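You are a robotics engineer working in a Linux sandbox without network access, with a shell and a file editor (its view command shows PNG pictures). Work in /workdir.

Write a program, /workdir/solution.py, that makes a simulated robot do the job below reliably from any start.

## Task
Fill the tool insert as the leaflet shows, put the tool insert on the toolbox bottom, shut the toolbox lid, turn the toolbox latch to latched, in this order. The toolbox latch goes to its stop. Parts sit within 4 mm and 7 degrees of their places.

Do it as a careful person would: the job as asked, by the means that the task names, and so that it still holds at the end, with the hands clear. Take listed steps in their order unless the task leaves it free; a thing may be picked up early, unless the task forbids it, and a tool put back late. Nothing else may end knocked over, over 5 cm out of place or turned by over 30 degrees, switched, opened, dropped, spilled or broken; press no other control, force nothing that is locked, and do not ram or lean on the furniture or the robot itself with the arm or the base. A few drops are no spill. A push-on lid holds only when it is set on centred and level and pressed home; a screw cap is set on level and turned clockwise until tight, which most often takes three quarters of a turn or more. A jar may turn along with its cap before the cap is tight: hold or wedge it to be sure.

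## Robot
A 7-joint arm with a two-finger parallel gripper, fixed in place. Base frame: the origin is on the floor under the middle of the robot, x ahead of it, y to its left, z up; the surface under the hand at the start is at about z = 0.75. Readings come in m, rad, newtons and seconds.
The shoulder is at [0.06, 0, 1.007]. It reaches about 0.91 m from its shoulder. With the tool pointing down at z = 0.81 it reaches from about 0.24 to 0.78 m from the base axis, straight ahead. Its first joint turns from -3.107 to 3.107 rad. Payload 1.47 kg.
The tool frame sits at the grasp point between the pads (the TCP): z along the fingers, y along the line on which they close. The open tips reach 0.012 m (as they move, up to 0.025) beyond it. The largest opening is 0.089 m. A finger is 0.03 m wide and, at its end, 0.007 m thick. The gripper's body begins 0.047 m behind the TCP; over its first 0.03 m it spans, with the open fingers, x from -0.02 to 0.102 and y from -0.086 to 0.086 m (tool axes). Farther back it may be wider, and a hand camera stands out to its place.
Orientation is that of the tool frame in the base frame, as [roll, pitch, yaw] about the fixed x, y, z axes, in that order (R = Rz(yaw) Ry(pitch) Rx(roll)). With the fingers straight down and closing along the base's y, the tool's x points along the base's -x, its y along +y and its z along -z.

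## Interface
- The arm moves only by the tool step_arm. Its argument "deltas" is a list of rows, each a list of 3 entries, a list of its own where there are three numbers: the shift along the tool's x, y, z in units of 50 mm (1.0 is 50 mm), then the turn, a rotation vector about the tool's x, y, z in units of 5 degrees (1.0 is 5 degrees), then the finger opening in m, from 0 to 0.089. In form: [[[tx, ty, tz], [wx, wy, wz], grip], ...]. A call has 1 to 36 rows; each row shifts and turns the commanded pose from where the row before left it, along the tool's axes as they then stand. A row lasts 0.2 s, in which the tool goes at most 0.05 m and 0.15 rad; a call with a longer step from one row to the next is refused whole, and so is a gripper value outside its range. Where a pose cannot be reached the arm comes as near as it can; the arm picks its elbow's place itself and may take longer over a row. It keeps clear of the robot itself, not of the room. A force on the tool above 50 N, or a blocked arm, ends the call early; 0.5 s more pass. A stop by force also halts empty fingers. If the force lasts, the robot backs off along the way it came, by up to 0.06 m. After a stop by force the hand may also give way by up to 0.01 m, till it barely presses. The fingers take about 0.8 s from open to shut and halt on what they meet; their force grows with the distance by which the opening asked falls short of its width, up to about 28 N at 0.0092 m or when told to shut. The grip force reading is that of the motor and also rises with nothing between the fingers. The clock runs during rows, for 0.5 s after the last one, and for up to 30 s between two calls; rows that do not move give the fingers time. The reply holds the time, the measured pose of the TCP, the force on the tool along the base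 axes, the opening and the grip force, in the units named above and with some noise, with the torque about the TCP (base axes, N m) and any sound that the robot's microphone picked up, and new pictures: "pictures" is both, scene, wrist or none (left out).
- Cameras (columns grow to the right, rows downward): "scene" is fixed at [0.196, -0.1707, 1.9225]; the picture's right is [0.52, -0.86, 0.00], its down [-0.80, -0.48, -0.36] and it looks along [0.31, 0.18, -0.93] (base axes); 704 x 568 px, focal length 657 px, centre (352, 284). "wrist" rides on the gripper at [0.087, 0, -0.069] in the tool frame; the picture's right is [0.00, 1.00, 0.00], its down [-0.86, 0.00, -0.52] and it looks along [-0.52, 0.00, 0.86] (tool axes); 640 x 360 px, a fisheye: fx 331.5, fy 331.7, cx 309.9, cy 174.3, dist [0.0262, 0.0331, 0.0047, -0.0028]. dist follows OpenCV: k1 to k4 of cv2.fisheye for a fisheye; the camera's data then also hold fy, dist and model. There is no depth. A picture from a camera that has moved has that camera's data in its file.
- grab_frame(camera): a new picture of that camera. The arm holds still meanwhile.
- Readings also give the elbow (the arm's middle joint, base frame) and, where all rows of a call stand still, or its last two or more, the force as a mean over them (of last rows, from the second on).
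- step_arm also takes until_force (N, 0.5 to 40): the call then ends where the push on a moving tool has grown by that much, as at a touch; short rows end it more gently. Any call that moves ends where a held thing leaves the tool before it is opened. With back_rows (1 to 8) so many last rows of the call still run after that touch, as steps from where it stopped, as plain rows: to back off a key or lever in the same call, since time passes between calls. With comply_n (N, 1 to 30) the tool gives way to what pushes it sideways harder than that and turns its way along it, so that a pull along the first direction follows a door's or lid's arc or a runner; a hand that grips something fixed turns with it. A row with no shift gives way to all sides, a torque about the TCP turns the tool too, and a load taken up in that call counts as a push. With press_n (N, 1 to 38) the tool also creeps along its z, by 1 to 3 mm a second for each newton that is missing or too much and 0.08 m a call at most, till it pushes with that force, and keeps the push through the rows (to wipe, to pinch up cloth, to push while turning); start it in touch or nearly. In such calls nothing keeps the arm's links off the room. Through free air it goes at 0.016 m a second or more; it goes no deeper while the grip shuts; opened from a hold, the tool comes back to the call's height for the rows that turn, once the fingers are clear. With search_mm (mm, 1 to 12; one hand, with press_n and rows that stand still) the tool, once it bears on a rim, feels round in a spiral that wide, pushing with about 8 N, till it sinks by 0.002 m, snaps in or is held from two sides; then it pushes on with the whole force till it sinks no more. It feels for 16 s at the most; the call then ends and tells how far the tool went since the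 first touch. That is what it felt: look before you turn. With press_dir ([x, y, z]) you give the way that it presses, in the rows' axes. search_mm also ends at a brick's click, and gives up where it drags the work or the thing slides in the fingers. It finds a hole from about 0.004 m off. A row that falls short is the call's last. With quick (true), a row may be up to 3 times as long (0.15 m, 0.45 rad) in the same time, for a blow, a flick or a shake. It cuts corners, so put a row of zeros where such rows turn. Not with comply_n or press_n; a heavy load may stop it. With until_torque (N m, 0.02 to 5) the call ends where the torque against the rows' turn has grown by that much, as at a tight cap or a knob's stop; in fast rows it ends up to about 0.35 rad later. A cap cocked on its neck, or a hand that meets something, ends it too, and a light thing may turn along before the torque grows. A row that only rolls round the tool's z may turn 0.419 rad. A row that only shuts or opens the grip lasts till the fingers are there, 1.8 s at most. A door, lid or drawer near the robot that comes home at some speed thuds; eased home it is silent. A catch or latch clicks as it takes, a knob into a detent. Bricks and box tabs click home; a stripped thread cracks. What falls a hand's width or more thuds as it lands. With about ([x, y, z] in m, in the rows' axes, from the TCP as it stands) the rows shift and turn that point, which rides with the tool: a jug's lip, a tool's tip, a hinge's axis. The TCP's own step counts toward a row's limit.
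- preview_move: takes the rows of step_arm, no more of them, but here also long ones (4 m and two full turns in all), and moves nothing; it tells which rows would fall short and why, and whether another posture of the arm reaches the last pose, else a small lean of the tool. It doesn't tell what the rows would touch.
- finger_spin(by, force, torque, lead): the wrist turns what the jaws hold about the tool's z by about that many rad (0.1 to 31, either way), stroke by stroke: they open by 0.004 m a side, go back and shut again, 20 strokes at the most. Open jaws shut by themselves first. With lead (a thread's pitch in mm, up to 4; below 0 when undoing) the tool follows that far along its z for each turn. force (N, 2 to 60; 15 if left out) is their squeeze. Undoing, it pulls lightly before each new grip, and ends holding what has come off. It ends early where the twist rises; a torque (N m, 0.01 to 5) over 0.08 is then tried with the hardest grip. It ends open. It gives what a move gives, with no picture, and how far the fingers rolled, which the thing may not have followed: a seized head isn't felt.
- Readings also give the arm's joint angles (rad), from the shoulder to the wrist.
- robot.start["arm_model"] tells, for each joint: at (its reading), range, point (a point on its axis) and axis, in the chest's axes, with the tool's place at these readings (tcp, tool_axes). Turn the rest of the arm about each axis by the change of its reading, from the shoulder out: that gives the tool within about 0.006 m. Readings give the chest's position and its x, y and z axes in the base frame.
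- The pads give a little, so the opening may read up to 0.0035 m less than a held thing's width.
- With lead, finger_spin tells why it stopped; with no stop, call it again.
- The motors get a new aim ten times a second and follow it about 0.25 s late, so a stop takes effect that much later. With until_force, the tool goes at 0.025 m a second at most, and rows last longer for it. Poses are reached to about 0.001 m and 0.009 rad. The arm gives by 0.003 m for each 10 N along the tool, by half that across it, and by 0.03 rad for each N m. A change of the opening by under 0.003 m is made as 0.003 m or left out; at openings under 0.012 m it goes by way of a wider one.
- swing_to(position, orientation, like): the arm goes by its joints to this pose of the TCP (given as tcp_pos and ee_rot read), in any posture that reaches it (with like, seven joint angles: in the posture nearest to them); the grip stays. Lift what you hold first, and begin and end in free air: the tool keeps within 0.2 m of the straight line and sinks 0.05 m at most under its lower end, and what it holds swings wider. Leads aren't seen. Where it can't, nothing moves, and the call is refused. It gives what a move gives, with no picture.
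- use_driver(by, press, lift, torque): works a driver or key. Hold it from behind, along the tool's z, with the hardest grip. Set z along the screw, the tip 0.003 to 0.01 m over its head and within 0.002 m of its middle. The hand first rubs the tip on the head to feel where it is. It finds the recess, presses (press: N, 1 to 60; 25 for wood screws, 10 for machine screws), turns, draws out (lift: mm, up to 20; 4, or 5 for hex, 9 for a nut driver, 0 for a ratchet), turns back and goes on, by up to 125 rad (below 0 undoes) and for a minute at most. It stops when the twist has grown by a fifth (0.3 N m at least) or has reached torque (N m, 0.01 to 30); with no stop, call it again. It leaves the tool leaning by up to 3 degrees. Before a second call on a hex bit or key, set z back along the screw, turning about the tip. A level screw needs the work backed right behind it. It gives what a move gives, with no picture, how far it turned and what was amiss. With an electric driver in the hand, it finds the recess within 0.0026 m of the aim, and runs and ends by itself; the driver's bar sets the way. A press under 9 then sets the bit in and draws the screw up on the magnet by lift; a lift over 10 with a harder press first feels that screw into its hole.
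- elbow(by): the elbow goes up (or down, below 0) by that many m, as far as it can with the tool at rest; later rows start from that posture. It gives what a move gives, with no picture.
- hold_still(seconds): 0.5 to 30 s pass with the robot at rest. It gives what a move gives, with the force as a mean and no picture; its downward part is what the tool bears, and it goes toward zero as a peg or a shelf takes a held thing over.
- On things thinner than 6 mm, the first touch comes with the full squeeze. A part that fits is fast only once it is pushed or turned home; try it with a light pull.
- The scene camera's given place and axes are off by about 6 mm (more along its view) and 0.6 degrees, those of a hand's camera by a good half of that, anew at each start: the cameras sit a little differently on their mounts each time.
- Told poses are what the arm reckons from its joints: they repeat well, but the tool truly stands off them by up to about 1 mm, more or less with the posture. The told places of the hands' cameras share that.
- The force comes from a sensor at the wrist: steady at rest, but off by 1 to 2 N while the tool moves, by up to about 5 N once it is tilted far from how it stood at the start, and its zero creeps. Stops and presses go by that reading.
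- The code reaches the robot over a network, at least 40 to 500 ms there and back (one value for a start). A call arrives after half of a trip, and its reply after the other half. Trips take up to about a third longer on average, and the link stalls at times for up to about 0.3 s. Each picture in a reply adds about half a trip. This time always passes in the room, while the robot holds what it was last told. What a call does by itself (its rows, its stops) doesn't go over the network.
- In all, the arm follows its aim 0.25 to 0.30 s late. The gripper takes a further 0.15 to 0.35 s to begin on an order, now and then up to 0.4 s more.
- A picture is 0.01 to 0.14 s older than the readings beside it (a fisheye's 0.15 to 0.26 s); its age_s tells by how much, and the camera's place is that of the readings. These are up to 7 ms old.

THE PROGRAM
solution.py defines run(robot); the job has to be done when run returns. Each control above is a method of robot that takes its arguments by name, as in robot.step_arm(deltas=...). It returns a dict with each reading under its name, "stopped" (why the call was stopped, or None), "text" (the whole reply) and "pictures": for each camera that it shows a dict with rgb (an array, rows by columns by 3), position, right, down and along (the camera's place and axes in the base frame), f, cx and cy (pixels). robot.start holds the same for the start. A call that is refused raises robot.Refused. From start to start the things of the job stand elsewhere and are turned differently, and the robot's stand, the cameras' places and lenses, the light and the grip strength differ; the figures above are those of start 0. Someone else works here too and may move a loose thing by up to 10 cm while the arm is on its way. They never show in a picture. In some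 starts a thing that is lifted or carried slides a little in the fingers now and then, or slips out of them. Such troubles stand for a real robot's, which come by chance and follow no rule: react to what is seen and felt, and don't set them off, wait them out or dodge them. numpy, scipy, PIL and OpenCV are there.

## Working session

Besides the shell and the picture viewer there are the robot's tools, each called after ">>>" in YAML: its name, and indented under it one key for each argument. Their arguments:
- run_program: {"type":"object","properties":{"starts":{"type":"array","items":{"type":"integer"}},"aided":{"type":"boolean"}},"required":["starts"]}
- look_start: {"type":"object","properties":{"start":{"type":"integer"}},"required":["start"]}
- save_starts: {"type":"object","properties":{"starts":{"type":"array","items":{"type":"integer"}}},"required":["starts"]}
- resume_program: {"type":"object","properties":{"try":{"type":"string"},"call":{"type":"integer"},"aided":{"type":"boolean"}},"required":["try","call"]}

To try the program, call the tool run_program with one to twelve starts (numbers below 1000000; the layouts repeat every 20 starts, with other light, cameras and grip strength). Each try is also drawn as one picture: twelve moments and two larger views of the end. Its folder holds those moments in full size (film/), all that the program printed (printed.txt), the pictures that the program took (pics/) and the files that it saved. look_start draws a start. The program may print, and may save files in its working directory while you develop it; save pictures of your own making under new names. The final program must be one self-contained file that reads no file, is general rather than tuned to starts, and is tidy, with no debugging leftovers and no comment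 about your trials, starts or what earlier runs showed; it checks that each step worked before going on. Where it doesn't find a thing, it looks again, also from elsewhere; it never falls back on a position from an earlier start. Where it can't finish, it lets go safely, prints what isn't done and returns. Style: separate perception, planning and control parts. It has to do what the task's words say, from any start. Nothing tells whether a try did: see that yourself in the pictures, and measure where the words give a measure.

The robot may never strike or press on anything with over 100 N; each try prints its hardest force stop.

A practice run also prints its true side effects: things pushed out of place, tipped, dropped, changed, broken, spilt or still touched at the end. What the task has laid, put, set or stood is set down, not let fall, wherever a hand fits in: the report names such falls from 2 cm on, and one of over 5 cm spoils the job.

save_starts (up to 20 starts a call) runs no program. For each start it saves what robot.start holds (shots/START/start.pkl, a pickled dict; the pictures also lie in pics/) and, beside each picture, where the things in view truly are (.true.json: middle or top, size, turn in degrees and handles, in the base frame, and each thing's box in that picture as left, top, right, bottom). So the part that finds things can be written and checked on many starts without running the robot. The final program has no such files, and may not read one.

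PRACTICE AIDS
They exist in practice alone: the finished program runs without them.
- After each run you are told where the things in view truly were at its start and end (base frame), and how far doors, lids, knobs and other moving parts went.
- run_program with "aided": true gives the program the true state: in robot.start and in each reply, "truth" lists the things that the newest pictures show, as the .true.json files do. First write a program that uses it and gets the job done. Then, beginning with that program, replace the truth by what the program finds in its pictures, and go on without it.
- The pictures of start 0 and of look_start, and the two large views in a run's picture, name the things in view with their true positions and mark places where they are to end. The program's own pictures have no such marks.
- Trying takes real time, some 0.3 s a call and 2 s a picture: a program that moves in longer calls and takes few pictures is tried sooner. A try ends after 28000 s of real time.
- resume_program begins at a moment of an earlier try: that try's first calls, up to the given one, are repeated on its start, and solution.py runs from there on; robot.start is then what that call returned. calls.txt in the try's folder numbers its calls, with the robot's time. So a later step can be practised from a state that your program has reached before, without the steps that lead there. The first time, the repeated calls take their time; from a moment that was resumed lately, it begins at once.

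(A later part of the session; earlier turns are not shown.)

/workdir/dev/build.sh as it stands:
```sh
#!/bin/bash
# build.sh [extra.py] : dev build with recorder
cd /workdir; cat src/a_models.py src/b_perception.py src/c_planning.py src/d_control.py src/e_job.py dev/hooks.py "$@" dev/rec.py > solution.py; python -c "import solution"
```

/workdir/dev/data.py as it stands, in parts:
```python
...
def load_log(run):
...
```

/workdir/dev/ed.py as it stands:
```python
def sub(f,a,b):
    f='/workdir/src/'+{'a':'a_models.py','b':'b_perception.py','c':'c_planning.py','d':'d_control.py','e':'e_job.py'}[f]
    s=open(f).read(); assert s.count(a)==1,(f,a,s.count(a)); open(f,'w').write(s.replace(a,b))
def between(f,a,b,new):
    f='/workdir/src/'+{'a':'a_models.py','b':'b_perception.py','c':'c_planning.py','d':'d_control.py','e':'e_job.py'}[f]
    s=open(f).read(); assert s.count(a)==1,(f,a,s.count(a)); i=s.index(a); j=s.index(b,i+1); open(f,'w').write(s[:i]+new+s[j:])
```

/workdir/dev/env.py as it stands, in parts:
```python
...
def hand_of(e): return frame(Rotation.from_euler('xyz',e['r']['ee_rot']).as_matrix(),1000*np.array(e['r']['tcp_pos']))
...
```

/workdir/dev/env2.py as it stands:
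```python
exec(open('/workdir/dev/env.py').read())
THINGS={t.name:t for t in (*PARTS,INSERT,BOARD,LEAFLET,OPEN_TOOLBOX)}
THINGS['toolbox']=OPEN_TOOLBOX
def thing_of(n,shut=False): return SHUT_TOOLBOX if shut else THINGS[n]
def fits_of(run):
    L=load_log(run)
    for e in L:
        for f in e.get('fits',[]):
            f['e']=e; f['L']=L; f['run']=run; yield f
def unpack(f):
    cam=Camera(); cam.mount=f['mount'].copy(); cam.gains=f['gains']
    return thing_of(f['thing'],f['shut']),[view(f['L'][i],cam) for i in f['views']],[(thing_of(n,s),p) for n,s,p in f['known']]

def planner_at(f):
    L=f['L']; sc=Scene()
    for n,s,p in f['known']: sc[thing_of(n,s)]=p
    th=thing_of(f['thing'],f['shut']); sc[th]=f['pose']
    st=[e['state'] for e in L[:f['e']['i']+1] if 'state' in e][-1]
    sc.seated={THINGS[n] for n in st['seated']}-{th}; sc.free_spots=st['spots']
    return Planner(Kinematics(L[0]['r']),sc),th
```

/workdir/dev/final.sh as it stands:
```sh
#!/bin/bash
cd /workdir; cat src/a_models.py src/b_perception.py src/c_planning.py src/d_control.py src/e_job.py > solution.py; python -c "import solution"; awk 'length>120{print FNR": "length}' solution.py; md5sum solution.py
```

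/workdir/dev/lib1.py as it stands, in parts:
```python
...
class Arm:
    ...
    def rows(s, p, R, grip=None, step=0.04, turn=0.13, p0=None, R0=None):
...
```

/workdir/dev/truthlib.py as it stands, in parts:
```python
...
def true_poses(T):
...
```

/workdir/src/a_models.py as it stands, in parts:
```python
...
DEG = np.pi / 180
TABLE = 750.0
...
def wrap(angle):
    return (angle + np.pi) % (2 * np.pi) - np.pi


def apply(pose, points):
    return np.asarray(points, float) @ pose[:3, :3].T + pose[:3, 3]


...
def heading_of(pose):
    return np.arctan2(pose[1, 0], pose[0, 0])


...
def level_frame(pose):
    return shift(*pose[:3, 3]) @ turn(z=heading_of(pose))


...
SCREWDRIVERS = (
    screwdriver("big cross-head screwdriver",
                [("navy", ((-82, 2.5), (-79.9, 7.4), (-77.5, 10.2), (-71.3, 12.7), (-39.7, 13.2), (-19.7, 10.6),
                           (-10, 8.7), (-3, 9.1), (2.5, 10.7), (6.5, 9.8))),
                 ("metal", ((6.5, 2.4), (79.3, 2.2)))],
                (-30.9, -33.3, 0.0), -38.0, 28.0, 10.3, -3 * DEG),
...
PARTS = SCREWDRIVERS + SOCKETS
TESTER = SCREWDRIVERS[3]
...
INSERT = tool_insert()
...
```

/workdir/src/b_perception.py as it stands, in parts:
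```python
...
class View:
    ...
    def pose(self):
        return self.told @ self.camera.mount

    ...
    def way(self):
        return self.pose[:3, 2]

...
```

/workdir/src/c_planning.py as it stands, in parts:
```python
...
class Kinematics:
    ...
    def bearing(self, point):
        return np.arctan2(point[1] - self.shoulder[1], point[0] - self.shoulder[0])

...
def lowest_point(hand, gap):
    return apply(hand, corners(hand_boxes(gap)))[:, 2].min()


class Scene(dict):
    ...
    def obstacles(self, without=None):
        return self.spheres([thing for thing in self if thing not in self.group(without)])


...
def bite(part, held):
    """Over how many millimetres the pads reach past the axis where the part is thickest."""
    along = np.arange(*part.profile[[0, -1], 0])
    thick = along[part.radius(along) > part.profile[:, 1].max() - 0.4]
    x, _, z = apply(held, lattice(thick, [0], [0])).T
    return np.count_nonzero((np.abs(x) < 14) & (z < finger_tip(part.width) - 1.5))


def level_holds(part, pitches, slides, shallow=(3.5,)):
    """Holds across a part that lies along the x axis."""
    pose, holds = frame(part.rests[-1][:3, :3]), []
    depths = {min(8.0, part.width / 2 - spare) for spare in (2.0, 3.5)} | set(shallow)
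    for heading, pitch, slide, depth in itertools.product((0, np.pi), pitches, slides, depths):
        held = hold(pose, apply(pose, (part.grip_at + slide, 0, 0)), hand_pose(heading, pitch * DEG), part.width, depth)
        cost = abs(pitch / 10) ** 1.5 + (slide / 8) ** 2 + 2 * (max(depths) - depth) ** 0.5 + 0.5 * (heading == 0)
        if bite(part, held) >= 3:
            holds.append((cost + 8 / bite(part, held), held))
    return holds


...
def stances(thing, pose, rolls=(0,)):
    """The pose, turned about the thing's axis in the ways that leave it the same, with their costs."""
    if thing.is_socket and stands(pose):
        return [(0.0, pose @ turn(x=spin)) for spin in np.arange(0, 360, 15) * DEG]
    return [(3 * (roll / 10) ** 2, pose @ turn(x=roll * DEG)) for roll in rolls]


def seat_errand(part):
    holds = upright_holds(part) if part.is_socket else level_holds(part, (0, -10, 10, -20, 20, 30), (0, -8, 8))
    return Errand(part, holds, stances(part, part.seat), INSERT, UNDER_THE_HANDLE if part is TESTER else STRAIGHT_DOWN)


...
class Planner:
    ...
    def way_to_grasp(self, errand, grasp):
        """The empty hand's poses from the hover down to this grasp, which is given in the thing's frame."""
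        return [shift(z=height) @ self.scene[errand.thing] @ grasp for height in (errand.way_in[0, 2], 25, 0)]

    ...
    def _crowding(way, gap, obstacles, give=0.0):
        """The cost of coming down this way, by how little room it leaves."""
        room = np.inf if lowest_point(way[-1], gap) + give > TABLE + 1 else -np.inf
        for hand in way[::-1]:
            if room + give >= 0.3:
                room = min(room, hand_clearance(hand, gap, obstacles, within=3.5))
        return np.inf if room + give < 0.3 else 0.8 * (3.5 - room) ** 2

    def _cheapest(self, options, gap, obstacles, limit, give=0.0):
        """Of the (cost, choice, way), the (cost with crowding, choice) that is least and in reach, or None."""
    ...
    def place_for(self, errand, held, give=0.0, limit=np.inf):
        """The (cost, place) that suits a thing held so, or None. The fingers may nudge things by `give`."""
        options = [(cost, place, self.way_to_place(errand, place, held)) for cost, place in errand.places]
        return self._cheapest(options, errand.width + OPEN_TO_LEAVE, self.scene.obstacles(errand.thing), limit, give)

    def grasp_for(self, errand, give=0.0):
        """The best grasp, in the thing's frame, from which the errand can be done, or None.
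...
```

View /workdir/start0/pics/000_scene.png

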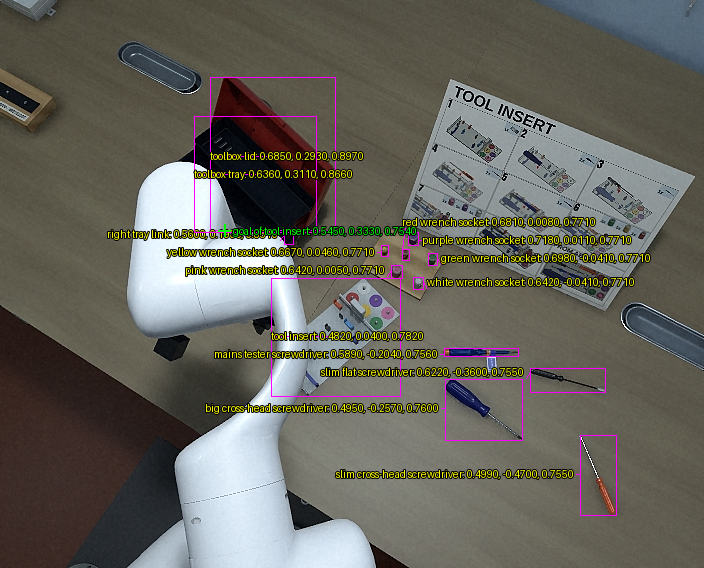

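```bash
cd /workdir && cat > dev/w5.py <<'E'
exec(open('/workdir/dev/env2.py').read())
import glob,collections
D=collections.defaultdict(list)
for r in sorted(glob.glob('/workdir/runs/02[346]_*')):
    for f in fits_of(r[14:]):
        th=thing_of(f['thing'],f['shut'])
        if th in SCREWDRIVERS and f['ok'] and f['who'] in('track_in_seat','locate','keep_up_with','track_in_hand'):
            T={t['name']:t for t in f['e']['r'].get('truth',[])}
            if NAMES[th] in T:
                P=true_poses(T); d=apply(inv(level_frame(f['pose'])),P[th][:3,3])
                if norm(d)<6: D[th.name[:10],f['who'],len(f['views'])].append(d)
                if f['who']=='track_in_seat' and INSERT in P and len(f['views'])==2:
                    D[th.name[:10],'fit-seat',2].append(apply(inv(f['guess']),f['pose'][:3,3]))
                    I=[p for n,s,p in f['known'] if n=='tool insert'][0]
                    if th is TESTER: D['insert','true-fit',2].append(apply(inv(I),P[INSERT][:3,3]))
for k in sorted(D): a=np.array(D[k]); print(k,len(a),a.mean(0).round(2),a.std(0).round(2))
E
python dev/w5.py
```

```text
('big cross-', 'fit-seat', 2) 74 [-0.35  0.35  1.09] [0.83 0.44 0.7 ]
('big cross-', 'keep_up_with', 1) 72 [-0.46  0.05 -0.3 ] [1.39 0.88 0.  ]
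('big cross-', 'locate', 2) 36 [-0.1  -0.2  -0.28] [1.11 0.79 0.27]
('big cross-', 'track_in_hand', 1) 108 [-0.26  0.11 -0.74] [1.22 0.88 0.53]
('big cross-', 'track_in_seat', 1) 71 [0.21 0.23 0.92] [1.68 1.   0.43]
('big cross-', 'track_in_seat', 2) 74 [1.02 0.16 0.41] [1.04 0.87 0.7 ]
('insert', 'true-fit', 2) 74 [-0.3  0.2 -0. ] [1.04 0.88 0.  ]
('mains test', 'fit-seat', 2) 74 [0.32 0.02 0.65] [1.05 0.42 0.27]
('mains test', 'keep_up_with', 1) 72 [-0.62  0.18 -0.5 ] [1.01 0.98 0.  ]
('mains test', 'locate', 2) 50 [-0.42  0.05 -0.24] [0.94 0.88 0.35]
('mains test', 'track_in_hand', 1) 108 [-0.61 -0.08 -0.85] [1.02 0.91 0.64]
('mains test', 'track_in_seat', 1) 71 [-0.29 -0.1   0.07] [1.25 0.94 0.58]
('mains test', 'track_in_seat', 2) 74 [-0.   -0.06 -0.12] [0.97 0.89 0.26]
('slim cross', 'fit-seat', 2) 74 [0.5  0.03 0.12] [0.48 0.4  0.42]
('slim cross', 'keep_up_with', 1) 86 [ 0.46  0.25 -0.32] [0.82 0.92 0.12]
('slim cross', 'locate', 2) 56 [ 0.81  0.3  -0.39] [1.09 1.01 0.52]
('slim cross', 'track_in_hand', 1) 117 [ 0.51 -0.02 -0.68] [0.89 0.88 0.6 ]
('slim cross', 'track_in_seat', 1) 71 [ 0.45  0.19 -0.94] [1.11 1.11 0.58]
('slim cross', 'track_in_seat', 2) 74 [ 0.44  0.17 -0.62] [1.06 0.95 0.42]
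('slim flat ', 'fit-seat', 2) 71 [0.07 0.04 0.17] [0.94 0.42 0.35]
('slim flat ', 'keep_up_with', 1) 72 [-0.07  0.09 -0.4 ] [1.17 0.78 0.  ]
('slim flat ', 'locate', 1) 1 [ 1.62  1.05 -0.85] [0. 0. 0.]
('slim flat ', 'locate', 2) 44 [ 0.18  0.05 -0.47] [1.08 0.87 0.36]
('slim flat ', 'track_in_hand', 1) 100 [-0.07  0.11 -0.44] [1.13 0.78 0.62]
('slim flat ', 'track_in_seat', 1) 71 [-0.18 -0.07 -0.95] [1.07 1.05 0.57]
('slim flat ', 'track_in_seat', 2) 71 [ 0.14  0.01 -0.67] [1.04 0.9  0.35]
```

```bash
cd /workdir && sed -n 1,30p dev/tr.py; for s in 126 133 119 88; do echo "--- $s"; grep -v '^   #' runs/026_start$s/p.txt | grep "== take\|== put\|SETBACK" | sed 's/== //; s/screwdriver//g; s/socket//g' | tr '\n' ';' | cut -c1-1500; echo; done
```

```text
exec(open('/workdir/dev/env2.py').read())
# tr.py RUN from to word : calls with the truth of a thing in the hand's frame
L=load_log(sys.argv[1])
for e in L[int(sys.argv[2]):int(sys.argv[3])+1]:
    r=e['r']
    if 'tcp_pos' not in r: continue
    H=hand_of(e); t=[t for t in r.get('truth',[]) if sys.argv[4] in t['name'] and 'centre' in t]
    print(e['i'],e['call'][:5],'t%.0f'%r['t'],H[:3,3].round(1),'p%.0f'%(np.arctan2(H[2,0],-H[2,2])/DEG),'F',r['wrist_force'],'g%.1f'%(1000*r['finger_gap']),'G',r['grasp_force'],'STOP' if r['stopped'] else '',r.get('heard') or '',*[(np.round(1000*np.array(x['centre'])),apply(inv(H),1000*np.array(x['centre'])).round(1),x.get('tilt',x.get('angle'))) for x in t[:1]])
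--- 126
take_stock  @0 ;take big cross-head   @26 ;put  @35 big cross-head ;take slim flat   @52 ;put  @61 slim flat ;take slim cross-head   @78 ;!! SETBACK the slim cross-head  slipped out of the fingers @88;take slim cross-head   @96 ;!! SETBACK the slim cross-head  slipped out of the fingers @106;take slim cross-head   @114 ;!! SETBACK the slim cross-head  slipped out of the fingers @124;take slim cross-head   @132 ;!! SETBACK the slim cross-head  slipped out of the fingers @142;take slim cross-head   @150 ;put  @160 slim cross-head ;take mains tester  @173 ;put  @182 mains tester;take green   @197 ;put  @206 green ;take yellow   @223 ;put  @232 yellow ;take red   @249 ;put  @258 red ;take pink   @271 ;put  @280 pink ;take purple   @297 ;put  @306 purple ;take white   @321 ;!! SETBACK the white  isn't where it was @328;take white   @338 ;put  @347 white ;take tool insert  @380 ;put  @389 tool insert;

--- 133
take_stock  @0 ;take big cross-head   @30 ;put  @39 big cross-head ;take slim flat   @56 ;put  @65 slim flat ;take slim cross-head   @80 ;put  @89 slim cross-head ;take mains tester  @104 ;put  @113 mains tester;take green   @130 ;put  @139 green ;take yellow   @156 ;put  @167 yellow ;take red   @184 ;put  @193 red ;!! SETBACK the hand was stopped on its way @203;take pink   @213 ;put  @222 pink ;take purple   @239 ;put  @248 purple ;!! SETBACK the purple  slipped out of the fingers @250;take purple   @261 ;put  @270 purple ;!! SETBACK the purple  slipped out of the fingers @271;take purple   @281 ;put  @291 purple ;take purple   @304 ;put  @313 purple ;take white   @328 ;put  @337 white ;!! SETBACK the white  slipped out of the fingers @338;take white   @348 ;put  @359 white ;take white   @373 ;put  @382 white ;take tool insert  @415 ;put  @424 tool insert;

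--- 119
take_stock  @0 ;take big cross-head   @28 ;put  @37 big cross-head ;take slim flat   @52 ;put  @61 slim flat ;take slim cross-head   @74 ;put  @83 slim cross-head ;take mains tester  @98 ;put  @107 mains tester;take green   @122 ;put  @131 green ;take yellow   @148 ;put  @157 yellow ;take red   @174 ;put  @183 red ;take pink   @200 ;put  @209 pink ;take pink   @223 ;put  @234 pink ;take pink   @248 ;put  @257 pink ;take purple   @272 ;put  @283 purple ;!! SETBACK the purple  slipped out of the fingers @284;take purple   @296 ;put  @307 purple ;take purple   @320 ;put  @329 purple ;!! SETBACK the purple  slipped out of the fingers @330;take purple   @336 ;put  @345 purple ;take white   @358 ;put  @367 white ;take tool insert  @400 ;put  @409 tool insert;

--- 88
take_stock  @0 ;take big cross-head   @28 ;put  @37 big cross-head ;take slim flat   @52 ;put  @61 slim flat ;take slim cross-head   @74 ;put  @83 slim cross-head ;take mains tester  @98 ;put  @107 mains tester;take green   @122 ;put  @131 green ;take yellow   @144 ;put  @153 yellow ;take red   @168 ;!! SETBACK the red  slipped out of the fingers @177;take red   @187 ;put  @196 red ;take pink   @212 ;put  @221 pink ;take purple   @236 ;put  @247 purple ;take white   @262 ;put  @271 white ;take tool insert  @305 ;put  @314 tool insert;
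```

```bash
cd /workdir && python dev/tr.py 026_start126 84 90 "slim cross" | cut -c1-170; python dev/tr.py 026_start126 103 107 "slim cross" | cut -c1-170; python dev/tr.py 026_start126 121 125 "slim cross" | cut -c1-170;  python dev/tr.py 026_start126 139 143 "slim cross" | cut -c1-170; python dev/tr.py 026_start126 157 162 "slim cross" | cut -c1-170; echo; python dev/tr.py 026_start133 196 206 "red" | cut -c1-170
```

```text
84 step_ t249 [ 600.1 -512.9  804.3] p0 F [0.2, 0.1, 0.2] g20.8 G 0.1   (array([ 631., -493.,  755.]), array([-36.6,   4.2,  49.2]), 3)
85 step_ t253 [ 600.8 -513.6  780.2] p0 F [-0.1, 0.3, 0.1] g20.8 G 0.1   (array([ 631., -493.,  755.]), array([-36.5,   1. ,  25.3]), 3)
86 step_ t255 [ 600.8 -513.6  780.3] p0 F [0.1, 0.1, 0.3] g8.4 G 27.7   (array([ 632., -493.,  756.]), array([-37.2,   0.3,  24.5]), 10)
87 step_ t256 [ 600.8 -513.6  780.3] p0 F [0.0, 0.2, 0.3] g8.4 G 27.9   (array([ 632., -493.,  756.]), array([-37.2,   0.3,  24.5]), 10)
88 step_ t258 [ 600.6 -514.2  795.8] p0 F [0.2, -0.1, -0.5] g0.0 G 22.1 STOP  (array([ 633., -494.,  755.]), array([-37.9,   2. ,  41. ]), 3)
89 step_ t260 [ 600.8 -514.4  795.4] p0 F [0.0, 0.2, -0.2] g8.1 G 0.0   (array([ 633., -494.,  755.]), array([-37.9,   2.3,  40.5]), 3)
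90 step_ t264 [ 600.9 -514.1  865.9] p0 F [0.0, 0.2, -0.3] g8.1 G 0.2   (array([ 633., -494.,  755.]), array([-37.8,  14.4, 110. ]), 3)
103 step_ t293 [ 603.5 -513.7  780. ] p0 F [-0.2, 0.0, -0.4] g20.8 G 0.0   (array([ 633., -494.,  755.]), array([35.3, -1.1, 25.3]), 3)
104 step_ t295 [ 603.5 -513.7  780. ] p0 F [-0.2, -0.3, -0.2] g8.9 G 28.4   (array([ 633., -495.,  756.]), array([34.6, -0.1, 24.4]), 10)
105 step_ t296 [ 603.5 -513.6  780. ] p0 F [0.0, -0.1, -0.3] g8.9 G 27.8   (array([ 633., -495.,  756.]), array([34.6, -0.1, 24.4]), 10)
106 step_ t298 [ 603.8 -514.1  795.6] p0 F [0.1, -0.2, -0.1] g0.0 G 22.8 STOP  (array([ 635., -496.,  755.]), array([35.5, -1.5, 41. ]), 3)
107 step_ t299 [ 603.7 -513.9  795.8] p0 F [0.1, -0.1, -0.1] g8.1 G 0.0   (array([ 635., -496.,  755.]), array([35.5, -1.4, 41.3]), 3)
121 step_ t329 [ 605.  -517.3  780.1] p-0 F [0.2, 0.2, -0.3] g20.8 G 0.0   (array([ 635., -496.,  755.]), array([-36.5,  -0.3,  25.5]), 3)
122 step_ t331 [ 605.  -517.4  780.2] p-0 F [0.1, 0.2, -0.1] g8.9 G 27.9   (array([ 635., -496.,  756.]), array([-36.6,  -0.4,  24.6]), 10)
123 step_ t333 [ 605.1 -517.3  780.2] p-0 F [0.2, 0.1, 0.1] g8.9 G 28.2   (array([ 635., -496.,  756.]), array([-36.4,  -0.4,  24.6]), 10)
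124 step_ t334 [ 605.  -517.4  795.3] p-0 F [-0.1, 0.4, -0.4] g0.0 G 22.7 STOP  (array([ 636., -497.,  755.]), array([-36.6,   1. ,  40.7]), 3)
125 step_ t336 [ 604.9 -517.2  795. ] p-0 F [-0.1, 0.4, -0.3] g8.1 G 0.0   (array([ 636., -497.,  755.]), array([-36.6,   0.7,  40.5]), 3)
139 step_ t368 [ 608.9 -518.9  780.3] p-0 F [-0.2, 0.3, -0.2] g20.8 G 0.1   (array([ 636., -497.,  755.]), array([34.9, -2. , 25.2]), 3)
140 step_ t370 [ 608.9 -519.3  780.8] p-0 F [0.5, 0.1, 1.1] g7.6 G 27.9   (array([ 638., -498.,  756.]), array([35.9, -0.1, 25. ]), 10)
141 step_ t371 [ 608.9 -519.2  780.8] p-0 F [0.4, 0.3, 1.2] g7.6 G 27.5   (array([ 638., -498.,  756.]), array([35.8, -0. , 25. ]), 10)
142 step_ t373 [ 609.4 -519.4  797.3] p-0 F [0.3, 0.3, 0.1] g0.0 G 22.6 STOP  (array([ 639., -499.,  755.]), array([35.7, -2.2, 42.4]), 3)
143 step_ t374 [ 609.3 -519.2  797.5] p-0 F [-0.1, 0.3, -0.7] g8.1 G 0.1   (array([ 639., -499.,  755.]), array([35.7, -2. , 42.7]), 3)
157 step_ t403 [ 604.7 -524.   782.1] p-10 F [-0.1, 0.7, -0.9] g20.8 G 0.2   (array([ 639., -499.,  755.]), array([-36.7,   0. ,  34.5]), 3)
158 step_ t405 [ 604.8 -524.   782.4] p-10 F [0.0, 0.5, -0.5] g10.5 G 28.1   (array([ 639., -499.,  755.]), array([-36.6,   0.1,  34.8]), 3)
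159 step_ t406 [ 604.8 -524.   782.4] p-10 F [0.0, 0.5, -0.6] g10.5 G 27.7   (array([ 639., -499.,  755.]), array([-36.6,   0.1,  34.8]), 3)
160 step_ t410 [ 605.  -523.8  852.1] p-10 F [0.2, 0.4, -0.8] g10.5 G 27.8   (array([ 639., -499.,  824.]), array([-36.2,  -0. ,  35.3]), 3)
161 swing t412 [572.8  -9.4 863.9] p-13 F [0.0, 0.5, -0.6] g10.5 G 27.8   (array([568.,  34., 838.]), array([-36.8,   0.4,  35. ]), 9)
162 step_ t414 [572.9  -9.7 864. ] p-13 F [0.1, 0.7, -0.4] g10.5 G 27.7   (array([568.,  34., 838.]), array([-37.1,   0.6,  35.2]), 9)

196 step_ t562 [581.2 -72.  814.9] p-1 F [-0.2, 0.1, 0.4] g11.2 G 25.0   (array([580., -63., 793.]), array([-8.7,  0.2, 22.1]), 1)
197 step_ t563 [581.6 -71.6 815. ] p-1 F [-0.1, 0.0, 0.3] g11.2 G 25.0   (array([581., -62., 793.]), array([-9.2, -0.4, 22.2]), 1)
198 step_ t566 [581.7 -72.  802.3] p-2 F [-0.1, 0.0, 0.5] g11.2 G 24.9   (array([580., -62., 781.]), array([-9.3,  0.6, 21.7]), 2)
199 step_ t570 [580.6 -71.8 794.9] p-2 F [-0.1, 0.0, 0.3] g11.2 G 25.0 STOP  (array([579., -62., 773.]), array([-9.1,  0.5, 22.3]), 2)
200 step_ t572 [581.3 -72.  795.1] p-2 F [-0.4, 0.7, 0.8] g11.2 G 25.0   (array([580., -62., 773.]), array([-9.2,  0.2, 22.5]), 2)
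201 step_ t590 [578.7 -73.9 787.9] p-2 F [1.0, -3.3, 8.8] g11.2 G 25.0   (array([578., -64., 766.]), array([-9.2, -0.2, 22.2]), 0)
202 step_ t592 [578.7 -73.9 788. ] p-2 F [0.1, -0.2, 0.5] g15.5 G 0.0   (array([578., -64., 766.]), array([-9.2, -0.2, 22.3]), 0)
203 step_ t596 [579.2 -69.1 853.8] p-3 F [-0.1, -0.2, 0.6] g15.5 G 0.0   (array([578., -64., 766.]), array([-1.3, -0.9, 87.9]), 0)
204 step_ t598 [579.2 -69.1 854. ] p-3 F [0.0, 0.1, 0.5] g23.8 G 0.1   (array([578., -64., 766.]), array([-1.3, -0.9, 88.1]), 0)
205 step_ t599 [579.4 -69.3 866.4] p-3 F [-0.1, 0.0, 0.4] g23.8 G 0.0   (array([578., -64., 766.]), array([ -1. ,  -1. , 100.5]), 0)
206 swing t603 [585.5 -50.  881.3] p5 F [-0.1, -0.2, 0.5] g23.8 G 0.1   (array([578., -64., 766.]), array([-25.8,   0.1, 113.5]), 0)
```

```bash
cd /workdir && grep -v '^   #' runs/026_start126/p.txt | awk '/== seat slim cross/{n++} n>=1 && n<=2' | cut -c1-130 | head -40; cat > dev/w6.py <<'E'
exec(open('/workdir/dev/env2.py').read())
import glob,collections
D=collections.defaultdict(list)
for r in sorted(glob.glob('/workdir/runs/02[346]_*')):
    last=None
    for f in fits_of(r[14:]):
        th=thing_of(f['thing'],f['shut'])
        if th in PARTS and f['who']=='track_in_hand' and f['leeway'][0]==0.7 and f['e']['i']!=last:
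            e=f['e']; last=e['i']; T={t['name']:t for t in e['r'].get('truth',[])}
            if NAMES[th] not in T: continue
            H=hand_of(e); nxt=f['L'][e['i']+1]['r']; g=1000*e['r']['finger_gap']
            tips=lowest_point(H,g+2)-TABLE
            D[th.name[:10]].append((round(tips,1),round(g,1),round(np.arccos(-H[2,2])/DEG),T[NAMES[th]]['tilt'],int(1000*nxt['finger_gap']<0.45*th.width),r[23:],e['i'],round(f['guess'][2,3]-TABLE,1)))
for k in D:
    a=sorted(D[k],reverse=True)
    if 'sock' in k or k[-3:] in('soc','ket','cke'): print(k,len(a),[x for x in a if x[4]]); continue
    print(k,len(a),'tips',np.percentile([x[0] for x in a],(0,25,50,75,100)),'gap',np.percentile([x[1] for x in a],(0,25,50,75,100))); print('    ',[tuple(map(lambda v: v if isinstance(v,str) else float(v),x)) for x in a[:8]]); print('   slips',[(float(x[0]),x[5]) for x in a if x[4]])
E
python dev/w6.py
```

```text
== seat slim cross-head screwdriver @72 
== find slim cross-head screwdriver @72 
  fit locate slim cross ok [74 90] c0.87 s0.6 [-1.4  1.7 -0.   0.  -0.   0.5]
== take slim cross-head screwdriver  @78 
  fit keep_up slim cross ok [89] c0.96 s0.0 [ 0.3  0.1  0.  -0.   0.   0.1]
  fit keep_up slim cross ok [91] c0.97 s0.0 [-0.  -0.1 -0.   0.   0.  -0. ]
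  fit track_i slim cross ok [86] c0.50 s0.0 [ 0.7 -0.1 -0.1  0.  -0.2 -0.3]
  fit fit_amo slim cross ok [88] c0.50 s0.0 [ 0.7 -0.4 -0.1  0.  -0.2  0.2]
!! SETBACK the slim cross-head screwdriver slipped out of the fingers @88
== back_off  @88 
== seat slim cross-head screwdriver @90 
== find slim cross-head screwdriver @90 
  fit locate slim cross ok [72 88] c0.98 s0.4 [ 2.  -1.6  0.   0.   0.  -0.2]
== take slim cross-head screwdriver  @96 
  fit keep_up slim cross ok [81] c0.76 s0.0 [ 1.  -0.7  0.  -0.  -0.  -0.4]
  fit keep_up slim cross ok [92] c0.61 s0.0 [-0.4  0.1 -0.   0.  -0.  -0. ]
  fit track_i slim cross ok [77] c0.24 s0.0 [-0.2  0.8 -0.1 -0.1  0.   0.6]
  fit fit_amo slim cross ok [79] c0.24 s0.0 [-0.2  0.2 -0.1 -0.   0.  -0.4]
!! SETBACK the slim cross-head screwdriver slipped out of the fingers @106
== back_off  @106 
big cross- 36 tips [3.4 4.2 5.1 5.4 8.8] gap [27.1  27.48 27.55 27.6  27.8 ]
     [(8.8, 27.7, 0.0, 3.0, 0.0, '85', 69.0, 10.3), (5.7, 27.5, 10.0, 3.0, 0.0, '63', 34.0, 10.3), (5.6, 27.5, 10.0, 3.0, 0.0, '115', 60.0, 10.3), (5.5, 27.6, 10.0, 3.0, 0.0, '87', 40.0, 10.3), (5.5, 27.6, 10.0, 3.0, 0.0, '129', 36.0, 10.3), (5.5, 27.5, 10.0, 3.0, 0.0, '95', 62.0, 10.3), (5.5, 27.5, 10.0, 3.0, 0.0, '91', 38.0, 10.3), (5.4, 27.8, 10.0, 3.0, 0.0, '66', 34.0, 10.3)]
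   slips []
slim flat  36 tips [-0.1   0.47  1.15  1.5   2.  ] gap [11.8 11.9 12.  12.  12.1]
     [(2.0, 12.0, 0.0, 1.0, 0.0, '63', 56.0, 5.4), (1.9, 11.9, 0.0, 0.0, 0.0, '126', 60.0, 5.4), (1.9, 11.9, 0.0, 0.0, 0.0, '120', 58.0, 5.4), (1.7, 11.9, 0.0, 0.0, 0.0, '95', 88.0, 5.4), (1.6, 12.0, 30.0, 0.0, 0.0, '129', 60.0, 5.4), (1.6, 12.0, 0.0, 1.0, 0.0, '102', 58.0, 5.4), (1.6, 12.0, 0.0, 0.0, 0.0, '85', 91.0, 5.4), (1.6, 12.0, 0.0, 0.0, 0.0, '122', 84.0, 5.4)]
   slips []
slim cross 43 tips [ 0.6  2.7  3.2  3.5 15.3] gap [ 7.6 11.2 11.9 12.  12.1]
     [(15.3, 11.9, 12.0, 179.0, 0.0, '119', 207.0, 18.5), (5.4, 11.6, 10.0, 3.0, 0.0, '119', 82.0, 5.3), (4.3, 11.5, 0.0, 8.0, 0.0, '80', 80.0, 5.4), (4.1, 11.5, 0.0, 9.0, 0.0, '120', 80.0, 5.3), (4.1, 7.6, 10.0, 10.0, 1.0, '126', 141.0, 5.5), (4.0, 11.9, 10.0, 3.0, 0.0, '119', 82.0, 5.3), (3.6, 12.0, 10.0, 3.0, 0.0, '99', 84.0, 5.3), (3.6, 11.9, 0.0, 5.0, 0.0, '95', 112.0, 5.5)]
   slips [(4.1, '126'), (3.6, '66'), (3.5, '126'), (3.4, '126'), (3.2, '126')]
mains test 36 tips [0.9  1.18 1.5  2.42 4.7 ] gap [14.1  15.1  15.15 15.2  15.3 ]
     [(4.7, 14.4, 10.0, 12.0, 0.0, '130', 106.0, 6.5), (4.1, 14.1, 10.0, 14.0, 0.0, '94', 116.0, 6.5), (3.8, 14.4, 10.0, 8.0, 0.0, '122', 130.0, 6.5), (3.1, 15.2, 10.0, 2.0, 0.0, '82', 102.0, 6.5), (2.8, 15.1, 10.0, 3.0, 0.0, '63', 106.0, 6.5), (2.6, 15.1, 10.0, 2.0, 0.0, '126', 181.0, 6.5), (2.6, 15.0, 10.0, 2.0, 0.0, '120', 106.0, 6.5), (2.5, 15.3, 10.0, 2.0, 0.0, '119', 106.0, 6.5)]
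   slips []
green sock 36 []
yellow soc 38 []
red socket 36 [(np.float64(19.8), 11.2, 10, 0, 1, '88', 176, np.float64(21.5))]
pink socke 40 []
purple soc 47 []
white sock 43 []
```

```bash
cd /workdir && cat > dev/w7.py <<'E'
exec(open('/workdir/dev/env2.py').read())
import glob
# planned screwdriver holds for all layouts, from recorded states
seen=set(); rows={}
for r in sorted(glob.glob('/workdir/runs/02[346]_*')):
    lay=int(r.split('start')[1])%20
    if lay in seen: continue
    seen.add(lay); L=load_log(r[14:]); got=set()
    for f in fits_of(r[14:]):
        th=thing_of(f['thing'],f['shut'])
        if f['who']=='keep_up_with' and th in SCREWDRIVERS and th not in got:
            got.add(th); f['pose']=f['guess']; pl,_=planner_at(f); er=seat_errand(th); g=pl.grasp_for(er)
            if g is None: rows.setdefault(th.name[:10],{})[lay]='NONE'; continue
            H=pl.scene[th]@g
            rows.setdefault(th.name[:10],{})[lay]='%d/%.1f/%d'%(round(np.arccos(-H[2,2])/DEG),lowest_point(H,th.width)-TABLE,bite(th,inv(g)))
for k in rows: print(k,' '.join('%d:%s'%x for x in sorted(rows[k].items())))
E
python dev/w7.py; python - <<'E'
exec(open('/workdir/dev/ed.py').read())
sub('c','''    depths = {min(8.0, part.width / 2 - spare) for spare in (2.0, 3.5)} | set(shallow)
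''','''    height = apply(part.rests[-1], (part.grip_at, 0, 0))[2] - TABLE
    depths = {min(8.0, height - spare) for spare in (1.5, 3.0)} | set(shallow)
''')
E
python dev/w7.py
```

```text
big cross- 0:10/4.3/17 1:10/4.3/17 2:10/4.3/17 3:10/4.3/17 4:10/4.3/17 5:0/8.8/16 6:10/4.3/17 7:10/4.3/17 8:10/4.3/17 9:10/4.3/17 10:10/4.3/17 11:10/4.3/17 12:10/4.3/17 13:10/4.3/17 14:10/4.3/17 15:10/4.3/17 16:10/4.3/17 17:10/4.3/17 18:10/4.3/17 19:10/4.3/17
slim flat  0:0/1.4/26 1:0/1.4/27 2:0/1.4/27 3:0/1.4/26 4:0/1.4/27 5:0/1.4/26 6:0/1.4/26 7:0/1.4/26 8:0/1.4/26 9:30/1.4/5 10:30/1.4/5 11:0/1.4/27 12:0/1.4/26 13:0/1.4/26 14:0/1.4/26 15:0/1.4/26 16:0/1.4/26 17:0/1.4/26 18:0/1.4/26 19:0/1.4/27
slim cross 0:0/3.1/27 1:0/3.1/27 2:0/3.1/27 3:0/3.1/27 4:0/3.1/27 5:0/3.1/27 6:10/2.4/27 7:22/1.8/3 8:0/3.1/27 9:11/2.0/11 10:0/3.1/27 11:0/3.1/27 12:5/2.0/27 13:11/2.0/11 14:0/3.1/27 15:0/3.1/27 16:0/3.1/27 17:0/3.1/27 18:5/2.0/27 19:10/4.6/7
mains test 0:10/2.0/20 1:10/2.0/20 2:10/2.0/20 3:10/2.0/20 4:10/2.0/20 5:10/2.0/20 6:10/2.0/20 7:10/2.0/20 8:10/2.0/20 9:10/2.0/20 10:10/2.0/20 11:10/2.0/20 12:10/2.0/20 13:10/2.0/20 14:10/2.0/18 15:10/2.0/20 16:10/2.0/20 17:10/2.0/20 18:10/2.0/20 19:10/2.0/20
big cross- 0:10/4.3/17 1:10/4.3/17 2:10/4.3/17 3:10/4.3/17 4:10/4.3/17 5:0/8.8/16 6:10/4.3/17 7:10/4.3/17 8:10/4.3/17 9:10/4.3/17 10:10/4.3/17 11:10/4.3/17 12:10/4.3/17 13:10/4.3/17 14:10/4.3/17 15:10/4.3/17 16:10/4.3/17 17:10/4.3/17 18:10/4.3/17 19:10/4.3/17
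slim flat  0:0/1.5/26 1:0/1.5/27 2:0/1.5/27 3:0/1.5/26 4:0/1.5/27 5:0/1.5/26 6:0/1.5/26 7:0/1.5/26 8:0/1.5/26 9:30/1.5/4 10:30/1.5/4 11:0/1.5/27 12:0/1.5/26 13:0/1.5/26 14:0/1.5/26 15:0/1.5/26 16:0/1.5/26 17:0/1.5/26 18:0/1.5/26 19:0/1.5/27
slim cross 0:0/1.5/27 1:0/1.5/27 2:0/1.5/27 3:10/1.5/24 4:10/1.5/24 5:0/1.5/27 6:NONE 7:22/1.8/3 8:0/1.5/27 9:11/1.9/12 10:10/1.5/22 11:0/1.5/27 12:10/1.5/24 13:11/1.9/12 14:10/1.5/24 15:0/1.5/27 16:0/1.5/27 17:0/1.5/27 18:5/1.9/27 19:NONE
mains test 0:10/1.5/24 1:10/1.5/24 2:10/1.5/24 3:10/1.5/24 4:10/1.5/24 5:10/1.5/24 6:10/1.5/24 7:10/1.5/24 8:10/1.5/24 9:10/1.5/24 10:10/1.5/24 11:10/1.5/24 12:10/1.5/24 13:10/1.5/24 14:10/1.2/13 15:10/1.5/24 16:10/1.5/24 17:10/1.5/24 18:10/1.5/24 19:10/1.5/24
```

```bash
cd /workdir && python - <<'E'
exec(open('/workdir/dev/ed.py').read())
sub('c','def level_holds(part, pitches, slides, shallow=(3.5,)):','def level_holds(part, pitches, slides, shallow=(3.5, 2.5)):')
sub('c','lowest_point(way[-1], gap) + give > TABLE + 1 else','lowest_point(way[-1], gap) + give > TABLE + 0.4 else')
s=open('dev/w7.py').read()
s=s.replace("'%d/%.1f/%d'%(round(np.arccos(-H[2,2])/DEG),lowest_point(H,th.width)-TABLE,bite(th,inv(g)))","'p%dr%d/%.1f/%d'%(round(np.arcsin(H[2,0])/DEG),round(np.arcsin(H[2,1])/DEG),lowest_point(H,th.width+9)-TABLE,bite(th,inv(g)))")
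open('dev/w7.py','w').write(s)
E
python dev/w7.py
```

```text
big cross- 0:p-10r0/5.1/17 1:p-10r0/5.1/17 2:p-10r0/5.1/17 3:p-10r0/5.1/17 4:p10r0/5.1/17 5:p0r0/9.6/16 6:p-10r0/5.1/17 7:p10r0/5.1/17 8:p-10r0/5.1/17 9:p-10r0/5.1/17 10:p10r0/5.1/17 11:p10r0/5.1/17 12:p10r0/5.1/17 13:p10r0/5.1/17 14:p10r0/5.1/17 15:p-10r0/5.1/17 16:p-10r0/5.1/17 17:p-10r0/5.1/17 18:p-10r0/5.1/17 19:p10r0/5.1/17
slim flat  0:p0r0/1.7/26 1:p0r0/1.7/27 2:p0r0/1.7/27 3:p0r0/1.7/26 4:p0r0/1.7/27 5:p0r0/1.7/26 6:p0r0/1.7/26 7:p0r0/1.7/26 8:p0r0/1.7/26 9:p30r0/1.7/4 10:p30r0/1.7/4 11:p0r0/1.7/27 12:p0r0/1.7/26 13:p0r0/1.7/26 14:p0r0/1.7/26 15:p0r0/1.7/26 16:p0r0/1.7/26 17:p0r0/1.7/26 18:p0r0/1.7/26 19:p0r0/1.7/27
slim cross 0:p0r0/1.7/27 1:p0r0/1.7/27 2:p0r0/1.7/27 3:p10r0/1.7/24 4:p10r0/1.7/24 5:p0r0/1.7/27 6:p0r-10/0.8/27 7:p30r-10/0.6/4 8:p0r0/1.7/27 9:p10r-5/1.7/12 10:p-10r0/1.7/22 11:p0r0/1.7/27 12:p10r0/1.7/24 13:p10r-5/1.7/12 14:p10r0/1.7/24 15:p0r0/1.7/27 16:p0r0/1.7/27 17:p0r0/1.7/27 18:p0r-5/1.7/27 19:p-10r0/4.8/7
mains test 0:p-10r0/1.8/24 1:p10r0/1.8/24 2:p-10r0/1.8/24 3:p-10r0/1.8/24 4:p-10r0/1.8/24 5:p-10r0/1.8/24 6:p-10r0/1.8/24 7:p-10r0/1.8/24 8:p-10r0/1.8/24 9:p-10r0/1.8/24 10:p-10r0/1.8/24 11:p-10r0/1.8/24 12:p-10r0/1.8/24 13:p-10r0/1.8/24 14:p10r0/1.5/13 15:p-10r0/1.8/24 16:p-10r0/1.8/24 17:p-10r0/1.8/24 18:p-10r0/1.8/24 19:p-10r0/1.8/24
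```

```bash
cd /workdir && cat > dev/w8.py <<'E'
exec(open('/workdir/dev/env2.py').read())
for run in sys.argv[1:]:
  for f in fits_of(run):
    th=thing_of(f['thing'],f['shut'])
    if f['who']=='keep_up_with' and th is SCREWDRIVERS[2]:
        f['pose']=f['guess']; pl,_=planner_at(f); er=seat_errand(th); pose=pl.scene[th]; ob=pl.scene.obstacles(th); rows=[]
        print(run,'dist',norm(apply(pose,(-36,0,0))[:2]-(60,0)).round(),'heading-bearing',round(wrap(heading_of(pose)-pl.kinematics.bearing(pose[:3,3]))/DEG))
        for cost,held in er.holds:
            opts=[(x,inv(pose)@s@inv(held)) for x,s in stances(th,pose,(0,-5,5,-10,10,-15,15))]
            take=pl._cheapest([(x,g,pl.way_to_grasp(er,g)) for x,g in opts],21,ob,np.inf)
            if take:
                put=pl.place_for(er,held); H=pose@take[1]
                rows.append((round(cost+take[0]+(put[0] if put else 99),1),round(cost,1),round(take[0],1),put and round(put[0],1),'p%dr%d'%(round(np.arcsin(H[2,0])/DEG),round(np.arcsin(H[2,1])/DEG)),round(lowest_point(H,21)-TABLE,1),bite(th,held),round(apply(held,(-36,0,0))[0])))
        for r in sorted(rows,key=lambda r:r[0])[:5]+sorted(rows,key=lambda r:r[1]+r[2])[:4]: print('  ',*r)
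        break
E
python dev/w8.py 026_start119 026_start87 026_start126
```

```text
026_start119 dist 699.0 heading-bearing 47
   10.1 5.7 0.0 4.4 p-10r0 4.8 7 0
   10.6 6.2 0.0 4.4 p10r0 4.8 7 0
   99.3 0.3 0.0 None p0r0 1.7 27 0
   99.8 0.8 0.0 None p0r0 1.7 27 0
   100.3 1.3 0.0 None p0r0 2.1 28 -8
   99.3 0.3 0.0 None p0r0 1.7 27 0
   99.8 0.8 0.0 None p0r0 1.7 27 0
   100.3 1.3 0.0 None p0r0 2.1 28 -8
   100.4 1.4 0.0 None p0r0 1.3 19 8
026_start87 dist 776.0 heading-bearing 108
   13.6 10.6 3.0 0.0 p30r-10 0.6 4 -9
   14.8 9.4 3.0 2.4 p20r-10 1.2 3 -8
   14.8 7.6 3.0 4.2 p20r-10 0.6 6 -8
   15.3 9.9 3.0 2.4 p-20r10 1.2 3 8
   15.3 8.1 3.0 4.2 p-20r10 0.6 6 8
   14.8 7.6 3.0 4.2 p20r-10 0.6 6 -8
   15.3 8.1 3.0 4.2 p-20r10 0.6 6 8
   110.6 4.8 6.8 None p0r-15 0.7 28 -8
   111.1 5.3 6.8 None p0r15 0.7 28 8
026_start126 dist 750.0 heading-bearing 80
   7.4 3.2 3.0 1.2 p0r-10 0.8 27 0
   7.9 3.7 3.0 1.2 p0r10 0.8 27 0
   8.0 3.8 3.0 1.2 p0r-10 1.8 27 0
   8.5 4.3 3.0 1.2 p0r10 1.8 27 0
   8.8 4.6 3.0 1.2 p-10r-10 0.8 11 0
   7.4 3.2 3.0 1.2 p0r-10 0.8 27 0
   7.9 3.7 3.0 1.2 p0r10 0.8 27 0
   105.7 3.7 3.0 None p0r-10 0.6 28 -8
   8.0 3.8 3.0 1.2 p0r-10 1.8 27 0
```

```bash
cd /workdir && dev/final.sh; dev/build.sh
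```

```text
f56c47708351dd0ff42df978ff90ac8c  solution.py
```

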